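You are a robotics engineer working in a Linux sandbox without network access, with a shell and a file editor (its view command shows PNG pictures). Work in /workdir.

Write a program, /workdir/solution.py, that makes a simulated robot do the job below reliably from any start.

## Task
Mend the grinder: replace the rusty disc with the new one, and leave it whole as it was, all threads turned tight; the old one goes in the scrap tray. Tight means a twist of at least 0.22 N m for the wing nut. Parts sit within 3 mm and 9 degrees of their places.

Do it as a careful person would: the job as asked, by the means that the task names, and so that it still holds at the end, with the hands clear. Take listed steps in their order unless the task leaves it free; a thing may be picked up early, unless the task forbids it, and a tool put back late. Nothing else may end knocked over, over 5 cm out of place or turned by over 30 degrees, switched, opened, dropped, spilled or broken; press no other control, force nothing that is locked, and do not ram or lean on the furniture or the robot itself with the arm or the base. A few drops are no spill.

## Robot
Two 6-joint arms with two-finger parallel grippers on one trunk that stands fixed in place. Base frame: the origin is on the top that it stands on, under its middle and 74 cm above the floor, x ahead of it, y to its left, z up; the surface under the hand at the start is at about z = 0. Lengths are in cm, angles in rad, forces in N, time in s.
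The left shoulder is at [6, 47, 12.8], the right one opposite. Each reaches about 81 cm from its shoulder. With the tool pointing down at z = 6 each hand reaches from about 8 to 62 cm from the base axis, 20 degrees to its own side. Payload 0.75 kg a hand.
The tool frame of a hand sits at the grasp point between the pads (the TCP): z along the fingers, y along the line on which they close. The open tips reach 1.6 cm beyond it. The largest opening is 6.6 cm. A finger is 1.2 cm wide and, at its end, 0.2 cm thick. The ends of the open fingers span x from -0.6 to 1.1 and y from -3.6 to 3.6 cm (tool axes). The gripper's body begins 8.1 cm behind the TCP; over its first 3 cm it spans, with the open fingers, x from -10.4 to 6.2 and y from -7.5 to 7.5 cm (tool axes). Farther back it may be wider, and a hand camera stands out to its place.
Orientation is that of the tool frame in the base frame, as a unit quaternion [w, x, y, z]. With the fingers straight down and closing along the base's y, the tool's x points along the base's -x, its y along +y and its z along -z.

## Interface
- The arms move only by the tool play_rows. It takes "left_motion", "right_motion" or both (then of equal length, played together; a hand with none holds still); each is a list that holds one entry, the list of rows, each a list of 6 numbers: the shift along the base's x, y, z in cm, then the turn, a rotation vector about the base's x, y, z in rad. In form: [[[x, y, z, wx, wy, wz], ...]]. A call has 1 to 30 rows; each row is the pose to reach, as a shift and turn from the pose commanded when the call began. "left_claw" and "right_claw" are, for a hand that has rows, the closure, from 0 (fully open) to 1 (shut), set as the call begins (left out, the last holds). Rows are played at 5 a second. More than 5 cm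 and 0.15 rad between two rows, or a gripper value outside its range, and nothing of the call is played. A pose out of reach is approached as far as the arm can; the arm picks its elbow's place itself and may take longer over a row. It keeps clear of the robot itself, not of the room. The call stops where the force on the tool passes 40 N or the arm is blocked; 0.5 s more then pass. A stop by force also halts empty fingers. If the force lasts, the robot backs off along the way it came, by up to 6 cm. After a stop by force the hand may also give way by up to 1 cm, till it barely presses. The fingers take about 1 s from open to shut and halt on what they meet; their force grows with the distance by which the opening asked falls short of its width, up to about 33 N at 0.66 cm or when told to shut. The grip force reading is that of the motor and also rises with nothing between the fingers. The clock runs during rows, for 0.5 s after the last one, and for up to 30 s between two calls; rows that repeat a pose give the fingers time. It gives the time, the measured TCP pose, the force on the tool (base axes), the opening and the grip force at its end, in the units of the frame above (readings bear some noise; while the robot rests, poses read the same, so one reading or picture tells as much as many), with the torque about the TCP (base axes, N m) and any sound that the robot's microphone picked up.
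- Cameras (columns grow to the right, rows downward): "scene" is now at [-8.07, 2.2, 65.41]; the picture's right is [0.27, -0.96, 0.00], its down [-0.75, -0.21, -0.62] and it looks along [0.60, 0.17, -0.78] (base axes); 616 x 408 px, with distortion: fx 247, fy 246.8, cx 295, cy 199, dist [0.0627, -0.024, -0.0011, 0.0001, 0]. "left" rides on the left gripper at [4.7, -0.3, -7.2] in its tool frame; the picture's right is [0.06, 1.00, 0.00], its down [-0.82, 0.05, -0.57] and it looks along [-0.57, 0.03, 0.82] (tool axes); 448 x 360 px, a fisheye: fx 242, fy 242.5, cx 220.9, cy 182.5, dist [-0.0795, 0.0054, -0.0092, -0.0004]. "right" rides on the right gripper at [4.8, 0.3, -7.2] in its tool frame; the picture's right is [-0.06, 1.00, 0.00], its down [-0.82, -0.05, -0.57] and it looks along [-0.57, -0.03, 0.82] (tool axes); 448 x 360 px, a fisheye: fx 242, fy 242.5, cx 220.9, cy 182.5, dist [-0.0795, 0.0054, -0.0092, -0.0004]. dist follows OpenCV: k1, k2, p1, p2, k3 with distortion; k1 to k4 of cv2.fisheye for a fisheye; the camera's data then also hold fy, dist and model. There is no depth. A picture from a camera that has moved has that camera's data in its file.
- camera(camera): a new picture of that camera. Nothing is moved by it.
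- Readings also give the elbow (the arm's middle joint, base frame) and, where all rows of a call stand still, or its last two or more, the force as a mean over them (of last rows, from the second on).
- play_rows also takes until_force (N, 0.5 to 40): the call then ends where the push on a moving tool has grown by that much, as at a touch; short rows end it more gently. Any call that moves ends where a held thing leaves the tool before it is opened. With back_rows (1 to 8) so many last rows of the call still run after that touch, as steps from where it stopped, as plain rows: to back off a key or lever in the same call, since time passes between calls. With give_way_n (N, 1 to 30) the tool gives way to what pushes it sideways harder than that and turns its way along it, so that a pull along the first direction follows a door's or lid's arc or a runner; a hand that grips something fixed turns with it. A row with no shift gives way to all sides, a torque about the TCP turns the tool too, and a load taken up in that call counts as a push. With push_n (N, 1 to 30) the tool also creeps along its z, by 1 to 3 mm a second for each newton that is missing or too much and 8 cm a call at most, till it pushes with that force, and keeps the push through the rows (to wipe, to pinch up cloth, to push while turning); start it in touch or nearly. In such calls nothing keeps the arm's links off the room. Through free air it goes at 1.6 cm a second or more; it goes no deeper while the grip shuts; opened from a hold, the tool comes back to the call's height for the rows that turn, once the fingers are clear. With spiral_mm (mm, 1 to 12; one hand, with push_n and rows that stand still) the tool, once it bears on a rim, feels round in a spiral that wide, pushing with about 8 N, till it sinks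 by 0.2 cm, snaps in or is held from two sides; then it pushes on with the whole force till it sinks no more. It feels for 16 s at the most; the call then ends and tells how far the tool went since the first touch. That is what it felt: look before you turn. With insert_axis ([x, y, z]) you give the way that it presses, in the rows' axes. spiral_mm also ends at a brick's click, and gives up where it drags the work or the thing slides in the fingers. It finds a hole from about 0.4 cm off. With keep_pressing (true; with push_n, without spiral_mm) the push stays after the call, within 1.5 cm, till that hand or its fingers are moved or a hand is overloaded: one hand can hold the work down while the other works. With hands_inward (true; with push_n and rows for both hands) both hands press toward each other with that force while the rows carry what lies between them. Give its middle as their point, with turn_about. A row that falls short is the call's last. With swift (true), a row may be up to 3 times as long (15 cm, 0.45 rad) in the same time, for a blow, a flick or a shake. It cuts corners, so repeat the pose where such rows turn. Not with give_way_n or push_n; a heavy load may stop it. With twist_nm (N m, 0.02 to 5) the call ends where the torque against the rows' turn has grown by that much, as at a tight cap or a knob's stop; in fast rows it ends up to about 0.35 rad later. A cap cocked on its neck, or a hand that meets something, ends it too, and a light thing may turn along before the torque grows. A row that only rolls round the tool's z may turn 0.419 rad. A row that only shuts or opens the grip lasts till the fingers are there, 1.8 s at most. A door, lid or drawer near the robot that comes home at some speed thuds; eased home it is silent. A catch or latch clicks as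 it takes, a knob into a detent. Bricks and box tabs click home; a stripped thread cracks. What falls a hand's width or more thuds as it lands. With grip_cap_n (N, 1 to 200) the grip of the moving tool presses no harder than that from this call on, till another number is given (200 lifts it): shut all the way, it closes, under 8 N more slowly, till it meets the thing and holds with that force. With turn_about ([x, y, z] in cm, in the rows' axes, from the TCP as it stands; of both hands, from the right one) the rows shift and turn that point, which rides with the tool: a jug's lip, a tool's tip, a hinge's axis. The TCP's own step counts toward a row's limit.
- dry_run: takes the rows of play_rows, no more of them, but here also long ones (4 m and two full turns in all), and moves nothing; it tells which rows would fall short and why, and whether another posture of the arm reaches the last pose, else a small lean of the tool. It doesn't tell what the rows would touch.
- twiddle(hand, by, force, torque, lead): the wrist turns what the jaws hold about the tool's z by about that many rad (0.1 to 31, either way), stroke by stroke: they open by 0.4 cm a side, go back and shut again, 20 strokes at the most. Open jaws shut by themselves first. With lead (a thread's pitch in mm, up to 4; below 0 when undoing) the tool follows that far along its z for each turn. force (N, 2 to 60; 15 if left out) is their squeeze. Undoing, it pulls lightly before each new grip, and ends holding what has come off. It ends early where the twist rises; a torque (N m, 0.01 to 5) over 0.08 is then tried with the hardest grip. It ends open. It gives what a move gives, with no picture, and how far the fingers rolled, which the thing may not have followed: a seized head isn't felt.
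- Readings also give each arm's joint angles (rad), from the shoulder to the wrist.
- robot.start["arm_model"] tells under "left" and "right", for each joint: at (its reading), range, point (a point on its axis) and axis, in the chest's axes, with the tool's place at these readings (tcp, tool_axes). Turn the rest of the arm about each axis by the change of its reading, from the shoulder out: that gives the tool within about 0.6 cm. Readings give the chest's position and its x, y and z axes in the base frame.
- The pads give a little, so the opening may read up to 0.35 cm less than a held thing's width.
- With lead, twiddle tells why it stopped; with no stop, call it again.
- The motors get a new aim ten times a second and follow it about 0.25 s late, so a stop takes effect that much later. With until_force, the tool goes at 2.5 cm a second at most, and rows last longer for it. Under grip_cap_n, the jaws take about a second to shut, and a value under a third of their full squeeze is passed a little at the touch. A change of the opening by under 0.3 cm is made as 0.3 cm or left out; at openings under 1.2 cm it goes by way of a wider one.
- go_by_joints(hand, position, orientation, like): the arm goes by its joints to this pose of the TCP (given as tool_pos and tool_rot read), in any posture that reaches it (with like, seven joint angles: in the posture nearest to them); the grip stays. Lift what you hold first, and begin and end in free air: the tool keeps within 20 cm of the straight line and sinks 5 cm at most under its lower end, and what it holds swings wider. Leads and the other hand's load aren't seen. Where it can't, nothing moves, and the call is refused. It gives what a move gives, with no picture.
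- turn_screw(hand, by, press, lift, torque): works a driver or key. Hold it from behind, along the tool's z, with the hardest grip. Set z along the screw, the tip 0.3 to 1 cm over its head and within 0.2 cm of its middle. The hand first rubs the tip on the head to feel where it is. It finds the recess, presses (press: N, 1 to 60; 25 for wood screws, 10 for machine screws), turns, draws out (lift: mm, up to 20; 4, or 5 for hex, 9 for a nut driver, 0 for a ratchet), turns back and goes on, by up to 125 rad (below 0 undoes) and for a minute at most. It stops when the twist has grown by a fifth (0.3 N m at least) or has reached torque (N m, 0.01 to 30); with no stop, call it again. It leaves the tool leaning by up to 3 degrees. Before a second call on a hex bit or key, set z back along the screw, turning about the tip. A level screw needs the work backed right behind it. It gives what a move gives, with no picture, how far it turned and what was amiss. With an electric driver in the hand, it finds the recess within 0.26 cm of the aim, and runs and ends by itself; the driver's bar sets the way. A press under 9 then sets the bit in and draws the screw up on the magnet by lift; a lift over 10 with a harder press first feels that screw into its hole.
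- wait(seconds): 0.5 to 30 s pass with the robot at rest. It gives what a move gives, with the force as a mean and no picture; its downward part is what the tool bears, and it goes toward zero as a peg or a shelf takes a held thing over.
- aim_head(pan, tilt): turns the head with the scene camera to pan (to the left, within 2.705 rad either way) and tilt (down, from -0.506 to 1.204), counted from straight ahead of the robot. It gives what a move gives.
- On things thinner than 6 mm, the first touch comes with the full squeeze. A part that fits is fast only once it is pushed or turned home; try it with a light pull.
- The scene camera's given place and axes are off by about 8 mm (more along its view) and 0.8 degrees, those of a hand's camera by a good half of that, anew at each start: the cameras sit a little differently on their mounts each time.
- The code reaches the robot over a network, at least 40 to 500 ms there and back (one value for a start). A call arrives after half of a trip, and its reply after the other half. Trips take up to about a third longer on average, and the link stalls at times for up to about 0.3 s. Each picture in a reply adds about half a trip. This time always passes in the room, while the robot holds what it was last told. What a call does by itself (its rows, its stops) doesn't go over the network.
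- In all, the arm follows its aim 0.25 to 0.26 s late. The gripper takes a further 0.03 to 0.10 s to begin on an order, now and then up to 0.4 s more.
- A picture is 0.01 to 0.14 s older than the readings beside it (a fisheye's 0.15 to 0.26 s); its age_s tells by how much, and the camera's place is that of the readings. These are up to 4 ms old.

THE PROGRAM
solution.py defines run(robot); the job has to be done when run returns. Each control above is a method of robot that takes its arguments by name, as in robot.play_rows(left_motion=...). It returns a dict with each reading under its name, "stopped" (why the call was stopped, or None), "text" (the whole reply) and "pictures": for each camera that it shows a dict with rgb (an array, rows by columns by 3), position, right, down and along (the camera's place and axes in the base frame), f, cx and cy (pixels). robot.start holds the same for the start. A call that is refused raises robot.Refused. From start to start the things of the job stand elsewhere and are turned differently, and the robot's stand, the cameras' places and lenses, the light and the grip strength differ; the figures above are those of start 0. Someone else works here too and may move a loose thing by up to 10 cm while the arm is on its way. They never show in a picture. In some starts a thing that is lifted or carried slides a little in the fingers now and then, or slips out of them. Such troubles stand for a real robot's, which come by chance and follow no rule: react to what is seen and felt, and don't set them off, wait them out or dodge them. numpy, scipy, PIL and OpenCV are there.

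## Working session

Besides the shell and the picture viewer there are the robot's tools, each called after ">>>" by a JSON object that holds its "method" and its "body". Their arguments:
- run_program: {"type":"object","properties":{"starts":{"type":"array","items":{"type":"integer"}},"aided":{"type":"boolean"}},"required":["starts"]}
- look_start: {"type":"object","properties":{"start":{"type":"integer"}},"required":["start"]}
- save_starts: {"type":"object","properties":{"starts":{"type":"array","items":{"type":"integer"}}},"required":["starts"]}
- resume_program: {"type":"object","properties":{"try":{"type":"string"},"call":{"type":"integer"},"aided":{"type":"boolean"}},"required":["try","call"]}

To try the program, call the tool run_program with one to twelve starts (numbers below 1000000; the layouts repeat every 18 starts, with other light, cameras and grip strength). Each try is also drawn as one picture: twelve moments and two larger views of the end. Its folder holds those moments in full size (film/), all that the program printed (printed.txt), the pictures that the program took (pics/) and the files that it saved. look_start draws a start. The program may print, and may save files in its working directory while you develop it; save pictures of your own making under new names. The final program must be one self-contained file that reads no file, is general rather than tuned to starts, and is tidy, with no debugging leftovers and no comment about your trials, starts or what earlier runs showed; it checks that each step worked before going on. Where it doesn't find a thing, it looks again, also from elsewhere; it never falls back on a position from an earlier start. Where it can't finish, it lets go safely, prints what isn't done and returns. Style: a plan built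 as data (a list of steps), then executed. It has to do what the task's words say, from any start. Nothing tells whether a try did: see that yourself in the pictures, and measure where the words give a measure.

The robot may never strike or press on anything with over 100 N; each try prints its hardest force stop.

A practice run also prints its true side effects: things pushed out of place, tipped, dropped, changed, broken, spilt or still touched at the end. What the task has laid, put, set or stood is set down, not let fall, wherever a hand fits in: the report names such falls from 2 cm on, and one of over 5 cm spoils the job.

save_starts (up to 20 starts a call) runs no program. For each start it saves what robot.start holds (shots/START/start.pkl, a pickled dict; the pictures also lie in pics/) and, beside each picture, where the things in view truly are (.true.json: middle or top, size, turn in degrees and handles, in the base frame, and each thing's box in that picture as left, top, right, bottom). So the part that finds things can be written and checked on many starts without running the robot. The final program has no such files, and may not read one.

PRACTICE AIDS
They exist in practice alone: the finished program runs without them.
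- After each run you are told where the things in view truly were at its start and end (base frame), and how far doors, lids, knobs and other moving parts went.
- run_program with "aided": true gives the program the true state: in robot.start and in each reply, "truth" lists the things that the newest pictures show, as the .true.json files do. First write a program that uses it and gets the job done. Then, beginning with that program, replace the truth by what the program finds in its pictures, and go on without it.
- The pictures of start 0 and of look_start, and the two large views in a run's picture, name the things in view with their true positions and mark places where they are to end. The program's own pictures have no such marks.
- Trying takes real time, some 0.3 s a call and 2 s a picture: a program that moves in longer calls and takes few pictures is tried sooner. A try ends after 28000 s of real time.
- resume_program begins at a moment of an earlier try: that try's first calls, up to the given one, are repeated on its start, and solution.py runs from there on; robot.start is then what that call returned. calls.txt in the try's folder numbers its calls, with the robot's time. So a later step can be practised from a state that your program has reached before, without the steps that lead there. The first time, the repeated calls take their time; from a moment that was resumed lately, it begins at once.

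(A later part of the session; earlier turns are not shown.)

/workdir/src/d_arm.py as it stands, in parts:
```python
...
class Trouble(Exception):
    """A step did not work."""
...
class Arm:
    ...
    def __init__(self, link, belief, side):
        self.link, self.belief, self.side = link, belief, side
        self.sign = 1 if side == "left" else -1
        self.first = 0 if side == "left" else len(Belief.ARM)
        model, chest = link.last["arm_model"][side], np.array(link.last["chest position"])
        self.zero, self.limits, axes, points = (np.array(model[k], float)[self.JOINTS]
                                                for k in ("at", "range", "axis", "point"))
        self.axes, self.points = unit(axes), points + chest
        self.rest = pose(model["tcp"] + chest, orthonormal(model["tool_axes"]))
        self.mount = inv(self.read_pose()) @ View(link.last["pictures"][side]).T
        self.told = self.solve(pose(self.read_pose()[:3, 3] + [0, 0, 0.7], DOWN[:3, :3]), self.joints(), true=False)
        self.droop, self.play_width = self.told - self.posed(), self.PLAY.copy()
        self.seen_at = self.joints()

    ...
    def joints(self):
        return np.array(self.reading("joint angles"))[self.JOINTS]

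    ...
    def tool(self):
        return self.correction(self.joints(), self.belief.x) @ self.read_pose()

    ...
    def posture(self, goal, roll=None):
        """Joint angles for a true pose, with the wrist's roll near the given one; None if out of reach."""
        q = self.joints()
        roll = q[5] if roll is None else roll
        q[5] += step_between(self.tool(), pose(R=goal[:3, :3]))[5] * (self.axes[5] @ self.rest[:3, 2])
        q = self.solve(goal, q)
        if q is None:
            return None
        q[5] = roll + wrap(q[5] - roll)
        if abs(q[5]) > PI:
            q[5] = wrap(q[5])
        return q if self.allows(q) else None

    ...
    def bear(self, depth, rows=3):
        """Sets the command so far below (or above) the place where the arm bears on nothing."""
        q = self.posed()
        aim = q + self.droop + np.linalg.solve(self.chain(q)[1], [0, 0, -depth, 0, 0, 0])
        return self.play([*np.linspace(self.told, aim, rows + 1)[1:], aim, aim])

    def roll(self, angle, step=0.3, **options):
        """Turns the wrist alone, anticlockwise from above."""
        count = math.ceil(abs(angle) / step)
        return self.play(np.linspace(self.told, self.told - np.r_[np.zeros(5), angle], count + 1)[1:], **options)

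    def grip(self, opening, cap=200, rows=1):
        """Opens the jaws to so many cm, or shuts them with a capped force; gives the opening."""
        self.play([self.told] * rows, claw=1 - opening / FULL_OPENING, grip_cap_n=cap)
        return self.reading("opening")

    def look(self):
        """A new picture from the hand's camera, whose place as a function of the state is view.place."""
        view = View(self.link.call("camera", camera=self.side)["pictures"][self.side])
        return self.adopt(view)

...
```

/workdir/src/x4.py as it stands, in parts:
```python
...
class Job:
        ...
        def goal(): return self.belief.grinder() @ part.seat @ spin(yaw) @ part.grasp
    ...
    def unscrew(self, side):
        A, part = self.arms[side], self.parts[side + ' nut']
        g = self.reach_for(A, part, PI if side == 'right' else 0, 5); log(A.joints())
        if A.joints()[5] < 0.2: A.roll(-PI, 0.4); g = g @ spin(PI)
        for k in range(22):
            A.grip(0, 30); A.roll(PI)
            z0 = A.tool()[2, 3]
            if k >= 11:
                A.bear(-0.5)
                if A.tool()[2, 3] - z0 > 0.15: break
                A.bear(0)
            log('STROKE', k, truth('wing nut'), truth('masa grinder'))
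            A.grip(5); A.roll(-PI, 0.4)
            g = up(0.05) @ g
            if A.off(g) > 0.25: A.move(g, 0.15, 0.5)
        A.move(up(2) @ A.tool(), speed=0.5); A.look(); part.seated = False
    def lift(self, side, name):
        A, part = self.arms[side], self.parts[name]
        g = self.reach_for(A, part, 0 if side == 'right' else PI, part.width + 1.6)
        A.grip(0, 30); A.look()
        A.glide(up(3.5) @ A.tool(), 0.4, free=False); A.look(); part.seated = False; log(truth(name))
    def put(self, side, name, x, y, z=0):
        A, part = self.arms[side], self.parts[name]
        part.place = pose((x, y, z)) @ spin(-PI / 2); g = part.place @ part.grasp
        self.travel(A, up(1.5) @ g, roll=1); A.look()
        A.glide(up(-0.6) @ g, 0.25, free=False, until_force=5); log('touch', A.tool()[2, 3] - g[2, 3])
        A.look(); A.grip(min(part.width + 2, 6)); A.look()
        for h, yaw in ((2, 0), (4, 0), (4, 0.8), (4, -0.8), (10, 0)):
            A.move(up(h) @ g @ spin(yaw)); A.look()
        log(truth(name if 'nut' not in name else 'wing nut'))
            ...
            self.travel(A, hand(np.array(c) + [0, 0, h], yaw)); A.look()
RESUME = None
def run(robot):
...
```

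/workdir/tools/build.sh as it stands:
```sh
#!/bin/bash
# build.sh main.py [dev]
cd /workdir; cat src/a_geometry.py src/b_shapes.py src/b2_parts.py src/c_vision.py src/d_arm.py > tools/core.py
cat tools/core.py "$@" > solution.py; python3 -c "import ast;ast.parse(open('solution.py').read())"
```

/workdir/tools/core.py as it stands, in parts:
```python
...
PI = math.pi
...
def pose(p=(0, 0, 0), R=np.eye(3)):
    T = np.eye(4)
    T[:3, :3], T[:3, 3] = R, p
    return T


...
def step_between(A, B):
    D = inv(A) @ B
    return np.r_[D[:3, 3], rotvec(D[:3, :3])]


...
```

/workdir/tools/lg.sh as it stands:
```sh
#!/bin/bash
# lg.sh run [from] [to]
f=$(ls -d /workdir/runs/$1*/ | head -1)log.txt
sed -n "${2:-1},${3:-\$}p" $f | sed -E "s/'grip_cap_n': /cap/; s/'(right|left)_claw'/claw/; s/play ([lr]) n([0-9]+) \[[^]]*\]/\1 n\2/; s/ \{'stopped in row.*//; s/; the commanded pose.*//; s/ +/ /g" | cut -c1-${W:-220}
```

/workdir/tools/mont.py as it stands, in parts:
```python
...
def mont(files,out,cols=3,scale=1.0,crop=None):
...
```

View /workdir/runs/017_start0/film.png

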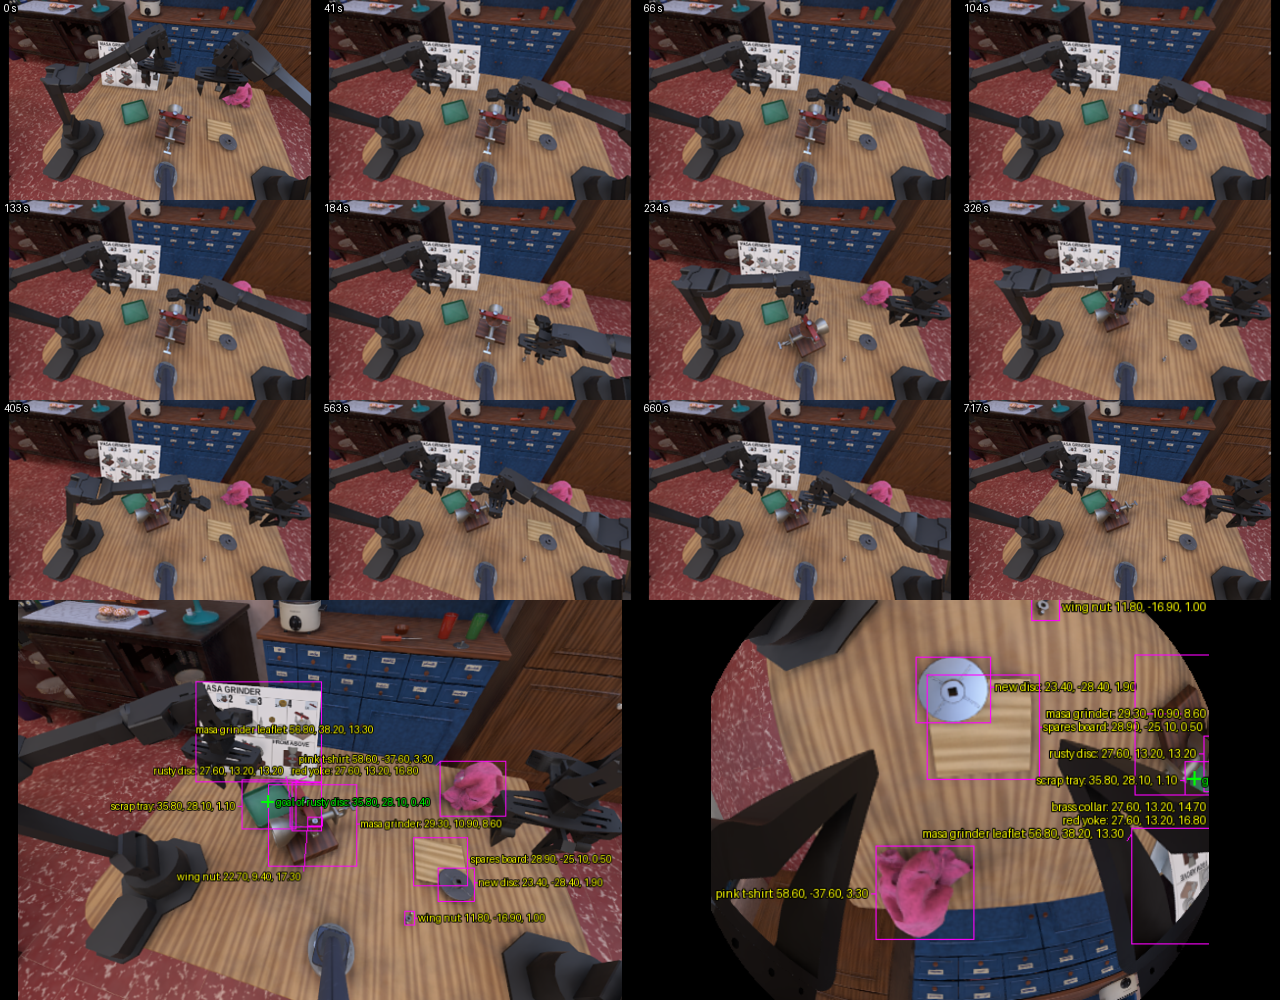

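```bash
cd /workdir && python3 - <<'EOF'
s=open('src/d_arm.py').read()
s=s.replace("q[5] += step_between(self.tool(), pose(R=goal[:3, :3]))[5] * (self.axes[5] @ self.rest[:3, 2])","q[5] -= step_between(self.tool(), pose(R=goal[:3, :3]))[5] * self.sign")
s=s.replace("self.told - np.r_[np.zeros(5), angle]","self.told + np.r_[np.zeros(5), self.sign * angle]")
open('src/d_arm.py','w').write(s)
s=open('src/x4.py').read()
s=s.replace("if A.joints()[5] < 0.2:","if A.joints()[5] * A.sign > -0.2:").replace("A.roll(PI)\n","A.roll(PI, twist_nm=0.4)\n            if self.link.last['stopped']: raise Trouble('twist')\n")
s=s.replace("RESUME = None","RESUME = '/workdir/runs/017_start0/cp_098.pkl'")
s=s.replace("A.grip(0, 30); A.look()","assert A.grip(0, 30) > 1; A.look()").replace("A.look(); A.grip(min","A.bear(0); A.look(); A.grip(min")
open('src/x4.py','w').write(s)
import pickle,numpy as np
m=pickle.load(open('shots/0/start.pkl','rb'))['arm_model']
for k in m: print(k,m[k]['axis'],m[k]['tool_axes'][2])
EOF
tools/build.sh src/x4.py src/dev.py
```

```text
left [[0.0, 0.0, -1.0], [0.8672, 0.498, 0.0], [0.0, 0.0, 0.0], [0.8672, 0.498, 0.0], [-0.4654, 0.8104, -0.356], [0.8676, 0.4973, -0.0022], [0.0099, -0.013, 0.9999]] [-0.0091, 0.0129, -0.9999]
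right [[0.0, 0.0, 1.0], [-0.8675, 0.4975, 0.0], [0.0, 0.0, 0.0], [-0.8675, 0.4975, 0.0], [0.465, 0.8108, 0.3554], [-0.8677, 0.4971, 0.0014], [-0.0096, -0.0141, -0.9999]] [-0.0088, -0.0141, -0.9999]
```

>>> {"method": "resume_program", "body": {"try": "017_start0", "call": 98, "aided": true}}

```text
start 0: the program ran to its end; ended at 720 s after 256 calls; force stops 0; side effects: none; picture: runs/018_start0/film.png
truly, at the start (base frame, cm): new disc middle [23.4, -28.4, 1.9], turned 97.0 degrees; brass collar middle [22.8, 1.0, 14.7], turned -90.0 degrees; red yoke middle [22.8, 1.0, 16.8], turned -90.0 degrees; wing nut middle [22.8, 7.2, 17.3], turned -90.0 degrees; wing nut middle [22.8, -5.2, 17.3], turned -90.0 degrees; rusty disc middle [22.8, 1.0, 13.2], turned -90.0 degrees; mill scrap top [28.2, 25.4, 0.4], turned -57.0 degrees; masa grinder middle [20.0, 1.0, 8.6], turned -90.0 degrees; spares board middle [28.9, -25.1, 0.5], turned -88.0 degrees; scrap tray middle [28.2, 25.4, 1.1], turned -57.0 degrees
truly, at the end (base frame, cm): new disc middle [23.4, -28.4, 1.9], turned 97.0 degrees; brass collar middle [12.0, -25.0, 0.5], turned -172.0 degrees; red yoke middle [11.9, 31.2, 1.5], turned 0.0 degrees; wing nut middle [12.1, 17.4, 1.0], turned -23.0 degrees; wing nut middle [11.8, -16.9, 1.0], turned -23.0 degrees; rusty disc middle [29.1, 24.7, 1.4], turned 1.0 degrees; mill scrap top [28.2, 25.4, 0.4], turned -57.0 degrees; scrap tray middle [28.2, 25.4, 1.1], turned -57.0 degrees; spares board middle [28.9, -25.1, 0.5], turned -88.0 degrees; masa grinder middle [20.2, 1.0, 8.6], turned -90.0 degrees; masa grinder leaflet middle [56.8, 38.2, 13.3], turned -83.0 degrees; pink t-shirt middle [58.6, -37.6, 3.3], its own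 corners (two of the hem, then the upper outer ends) [[49.3, -39.8, 0.6], [57.9, -41.7, 0.2], [66.4, -44.7, 0.2], [54.7, -28.3, 0.1]], the middle of its top edge [67.5, -34.1, 1.5], 22% lying open
```

```bash
cd /workdir; ls runs | tail -2; W=170 tools/lg.sh 018 | grep -E "^(>>>|STROKE 1.|touch|\[|cpu| UPD)|stopped|sound|reach"
```

```text
017_start0
018_start0
>>> unscrew ['left']
[ 1.17 0.25 1.39 -0. 1.5 2.71]
STROKE 1 [([23.0, 7.1, 17.4], -95.0, 0), ([11.8, -16.9, 1.0], -23.0, 0)] [([20.1, 0.9, 8.6], -91.0, 0)]
STROKE 10 [([23.0, 7.2, 17.9], 66.0, 0), ([11.8, -16.9, 1.0], -23.0, 0)] [([20.2, 1.0, 8.6], -90.0, 0)]
STROKE 11 [([23.0, 7.2, 17.9], -114.0, 0), ([11.8, -16.9, 1.0], -23.0, 0)] [([20.2, 1.0, 8.6], -90.0, 0)]
>>> put ['left', 'left nut', 12, 17]
#167 t354 l n12 {'until_force': 5} -> [12.02 16.93 1.97] lean 0.2 hd -0 F [1.20 -0.30 2.60] Tz 0.01 op 1.22 gf 32.7 stopped in row 8 (left hand): the force on the tool ch
touch 0.01849187182133316
[([12.1, 17.4, 1.0], -23.0, 0), ([11.8, -16.9, 1.0], -23.0, 0)]
>>> lift ['left', 'red yoke']
[([22.9, 1.1, 20.4], -90.0, 0)]
>>> put ['left', 'red yoke', 12, 31]
#199 t414 l n13 {'until_force': 5} -> [12.32 30.84 1.98] lean 0.1 hd -0 F [0.30 1.00 -2.20] Tz 0.0 op 2.14 gf 33.1 stopped in row 8 (left hand): the force on the tool cha
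touch 0.08009208813751534
[([11.9, 31.2, 1.5], 0.0, 0)]
>>> park ['left']
>>> photos ['right']
>>> lift ['right', 'brass collar']
[([23.1, 0.9, 18.4], -90.0, 0)]
>>> put ['right', 'brass collar', 12, -25]
#254 t522 r n13 {'until_force': 5} -> [12.31 -24.91 2.05] lean 0.4 hd -0 F [-1.00 -2.70 -0.50] Tz -0.01 op 2.56 gf 32.9 stopped in row 9 (right hand): the force on the to
touch 0.09832244793374256
[([12.0, -25.0, 0.5], -172.0, 0)]
>>> photos ['right']
>>> park ['right']
>>> lift ['left', 'rusty disc']
[([22.9, 1.1, 16.2], -90.0, 0)]
>>> put ['left', 'rusty disc', 28.2, 25.4, 0.4]
#307 t626 l n14 {'until_force': 5} -> [28.99 24.83 2.93] lean 0.1 hd 0 F [-1.50 1.50 -0.90] Tz 0.04 op 2.72 gf 33.1 stopped in row 11 (left hand): the force on the tool c
touch -0.06509881133369211
[([29.1, 24.7, 1.4], 1.0, 0)]
>>> park ['left']
>>> photos ['right']
>>> new_photos []
>>> park ['right']
cpu 7.716072062
```

```bash
cd /workdir && W=200 tools/lg.sh 018 | awk '/>>> lift \[.left., .rusty/{p=1} /^#311/{exit} p' | grep -v camera; cat > tools/evs.py <<'EOF'
import pickle, sys, cv2, numpy as np
sys.path.insert(0,'/workdir/tools')
import glob
def load(run): return pickle.load(open(glob.glob(f'/workdir/runs/{run}*/events.pkl')[0],'rb'))
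def pics(ev): return {e['n']:e for e in ev if e['kind']=='pic' and e['n']>0}
if __name__=='__main__':
    from mont import mont
    P=pics(load(sys.argv[1])); cols,scale=int(sys.argv[2]),float(sys.argv[3]); a=sys.argv[4:]; crop=None
    if a and ',' in a[0]: crop=list(map(int,a[0].split(','))); a=a[1:]
    if not a: print(list(P)); sys.exit()
    ns=[n for x in a for n in ([int(x)] if '-' not in x else [m for m in P if int(x.split('-')[0])<=m<=int(x.split('-')[1])])]
    ims=[]
    for n in ns:
        im=P[n]['pic']['rgb'][...,::-1].copy()
        if crop: im=im[crop[1]:crop[3],crop[0]:crop[2]]
        im=cv2.resize(im,None,fx=scale,fy=scale,interpolation=cv2.INTER_CUBIC); cv2.putText(im,str(n),(3,14),0,.5,(0,255,255)); ims.append(im)
    mont(ims,'/workdir/view/a.png',cols)
EOF
python3 tools/evs.py 018 1 1;  python3 tools/evs.py 018 4 1.2 80,0,370,260 225-240 247-250 270-285
```

```text
>>> lift ['left', 'rusty disc']
#289 t590 l n1 {cap200, claw: 0.35} -> [21.98 28.19 26.11] lean 0.4 hd -1 F [-0.42 0.54 -0.16] Tz -0.01 op 4.16 gf 0.1 
#290 t594 l n18 -> [22.55 0.50 22.36] lean 1.1 hd -91 F [0.70 -1.70 1.50] Tz -0.04 op 4.16 gf 0.0 
#291 t596 l n7 -> [23.02 0.64 16.42] lean 1.0 hd -90 F [-1.80 1.30 -1.60] Tz -0.02 op 4.16 gf 0.1 
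 fit joined score 0.60 n 860 strain 0.4 step [-0.08 0.01 0.01 0.09 -0.01 0.50] sd [0.01 0.02 0.01 0.08 0.05 0.05] [22.89 0.79 -0.04] lean 0.2 hd 0
#293 t599 l n6 -> [22.92 0.58 15.34] lean 1.0 hd -90 F [1.90 -3.90 0.50] Tz 0.02 op 4.16 gf 0.1 
#294 t601 l n5 -> [22.99 0.52 15.79] lean 0.2 hd -90 F [-1.30 0.40 -1.30] Tz -0.06 op 4.16 gf 0.0 
 fit joined score 0.60 n 870 strain 0.4 step [-0.00 0.02 0.00 0.09 -0.05 0.03] sd [0.01 0.02 0.01 0.08 0.05 0.05] [22.92 0.79 -0.04] lean 0.1 hd -0
#296 t604 l n7 -> [22.94 0.59 14.66] lean 0.2 hd -90 F [-0.30 0.60 -0.80] Tz -0.05 op 4.16 gf 0.1 
#297 t606 l n5 -> [23.08 0.23 14.95] lean 0.7 hd -90 F [1.40 -4.30 1.40] Tz 0.01 op 4.16 gf 0.2 
#298 t607 l n5 -> [22.95 0.55 14.83] lean 0.2 hd -90 F [-0.60 0.60 -0.90] Tz -0.01 op 4.16 gf 0.0 
#299 t608 l n1 {cap30, claw: 1.0} -> [23.08 0.61 14.84] lean 0.1 hd -90 F [0.10 0.41 -0.06] Tz 0.01 op 2.72 gf 32.9 
#301 t612 l n13 -> [22.99 0.81 17.88] lean 0.8 hd -90 F [-0.20 -1.40 -1.60] Tz 0.0 op 2.72 gf 33.0 
[([22.9, 1.1, 16.2], -90.0, 0)]
=== checkpoint after step 16 call 302
>>> put ['left', 'rusty disc', 28.2, 25.4, 0.4]
#303 t615 l n8 -> [22.87 1.27 22.67] lean 1.3 hd -91 F [0.70 -2.10 -1.30] Tz 0.04 op 2.72 gf 33.0 
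#304 t620 l n18 -> [28.79 25.16 23.76] lean 1.9 hd 0 F [0.50 -1.10 -2.10] Tz 0.01 op 2.72 gf 32.6 
#305 t623 l n13 -> [29.05 25.04 4.72] lean 1.3 hd -0 F [0.40 -0.90 -2.60] Tz 0.0 op 2.72 gf 32.9 
#307 t626 l n14 {'until_force': 5} -> [28.99 24.83 2.93] lean 0.1 hd 0 F [-1.50 1.50 -0.90] Tz 0.04 op 2.72 gf 33.1 stopped in row 11 (left hand): the force on the tool changed by as much as was asked
touch -0.06509881133369211
#308 t628 l n5 -> [29.32 24.56 3.24] lean 0.1 hd 0 F [-2.73 3.07 -2.52] Tz -0.03 op 2.72 gf 32.8 
#310 t630 l n1 {cap200, claw: 0.29} -> [29.36 24.51 3.27] lean 0.2 hd 1 F [-2.19 2.45 -1.18] Tz -0.01 op 4.74 gf 0.0 
[102, 104, 162, 166, 169, 171, 173, 175, 177, 179, 181, 186, 188, 192, 194, 198, 201, 203, 205, 207, 209, 211, 213, 220, 222, 224, 226, 228, 232, 237, 240, 247, 249, 253, 256, 258, 260, 262, 264, 266, 268, 273, 275, 277, 279, 281, 285, 292, 295, 300, 302, 306, 309, 311, 313, 315, 317, 319, 321, 328, 330, 332, 334, 336, 340, 344, 346, 348, 350, 352, 354]
```

View /workdir/view/a.png

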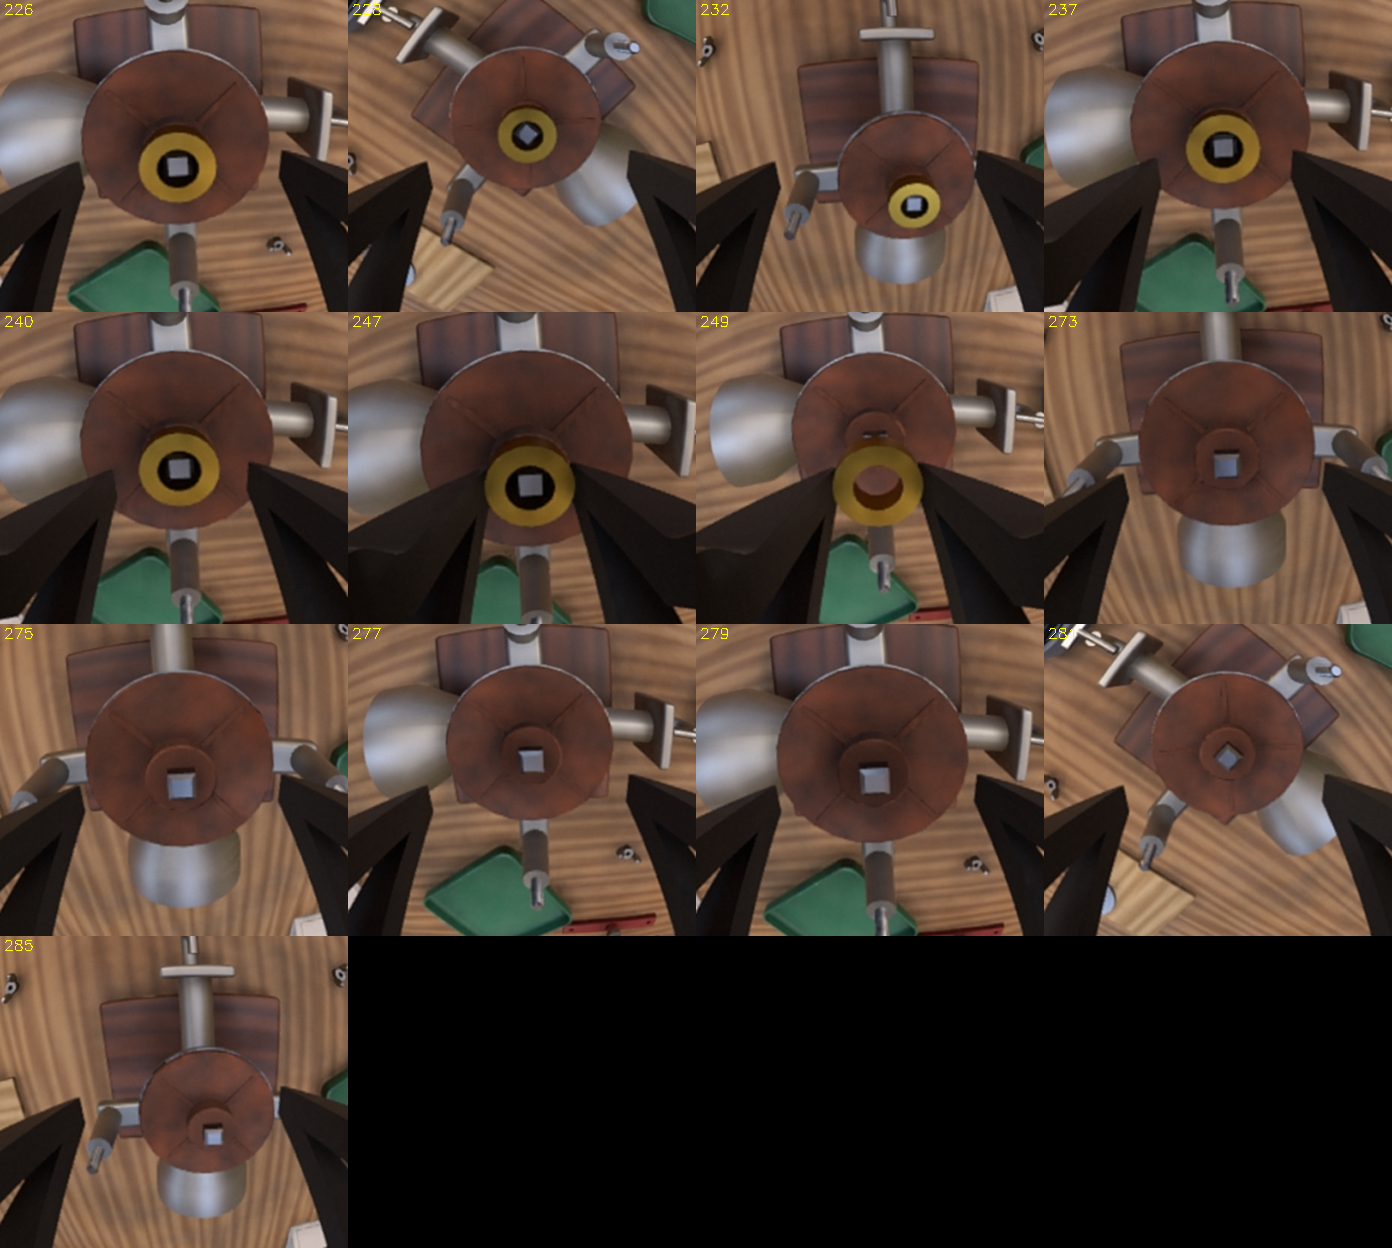

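```bash
cd /workdir && python3 tools/evs.py 018 4 1.2 80,0,370,260 300 302 306 313 328-354
```

```text
(no output)
```

View /workdir/view/a.png

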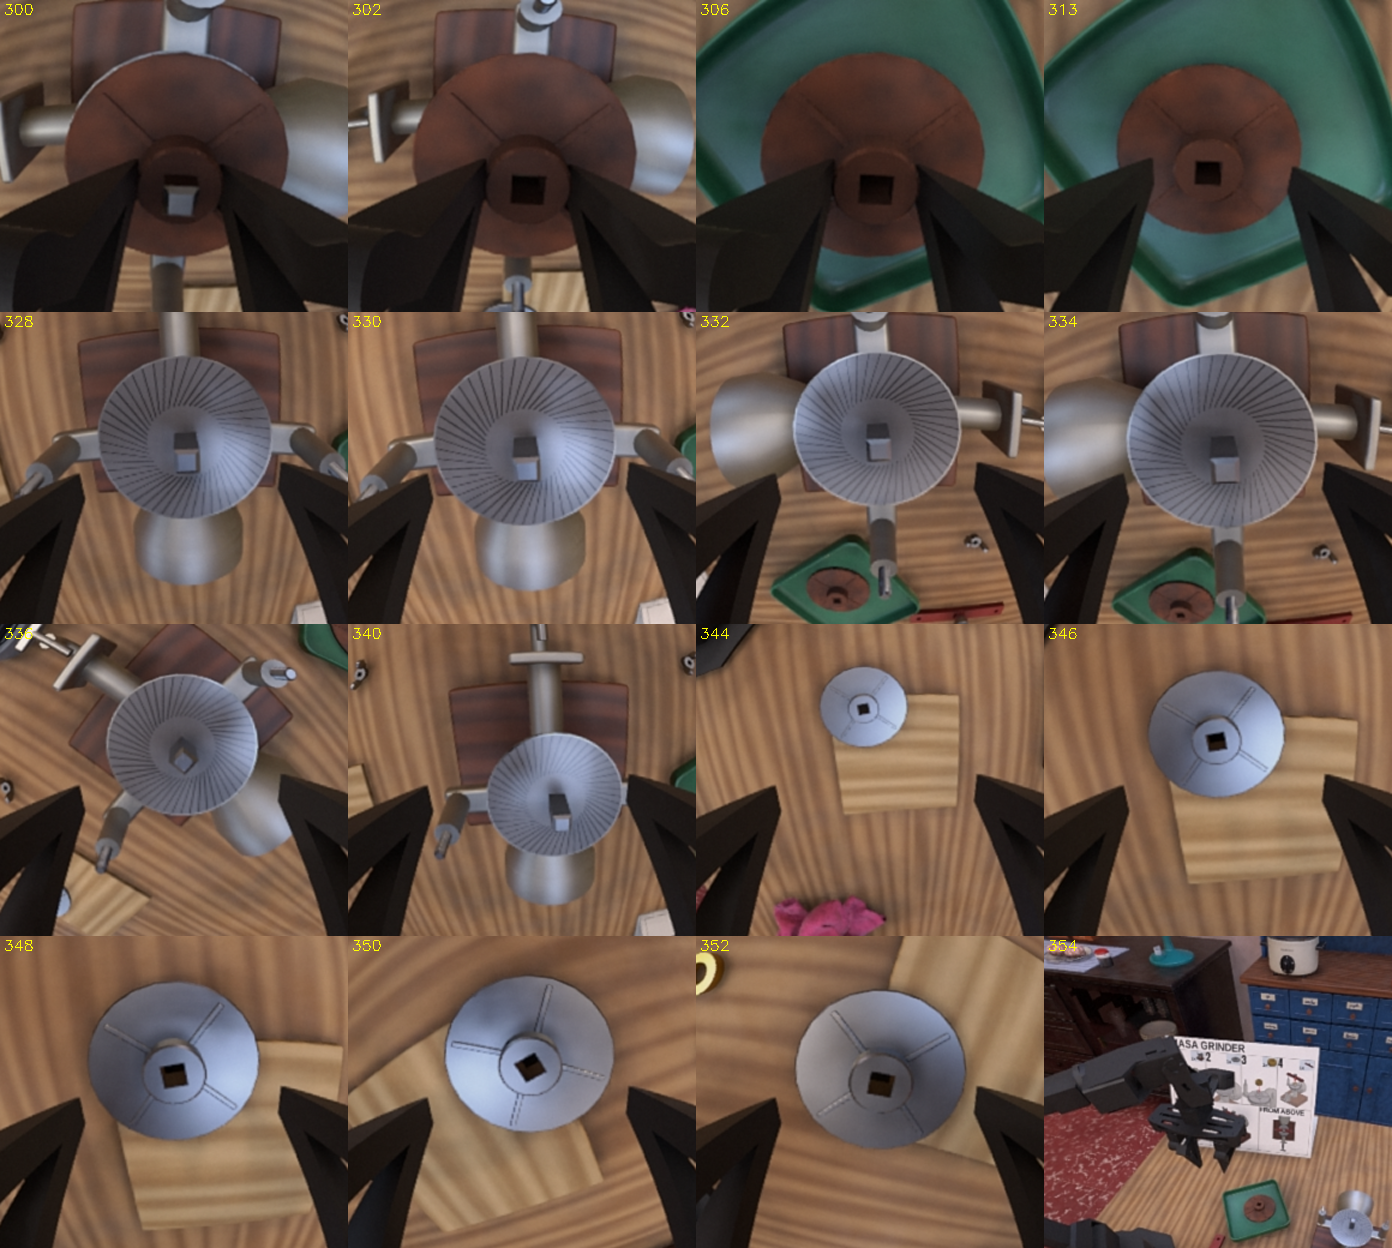

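```bash
cd /workdir && python3 tools/evs.py 018 4 1.0 50,0,400,300 188 192 194 198 205 207 209 211 213 173 175 177 179 181 260 262
```

```text
(no output)
```

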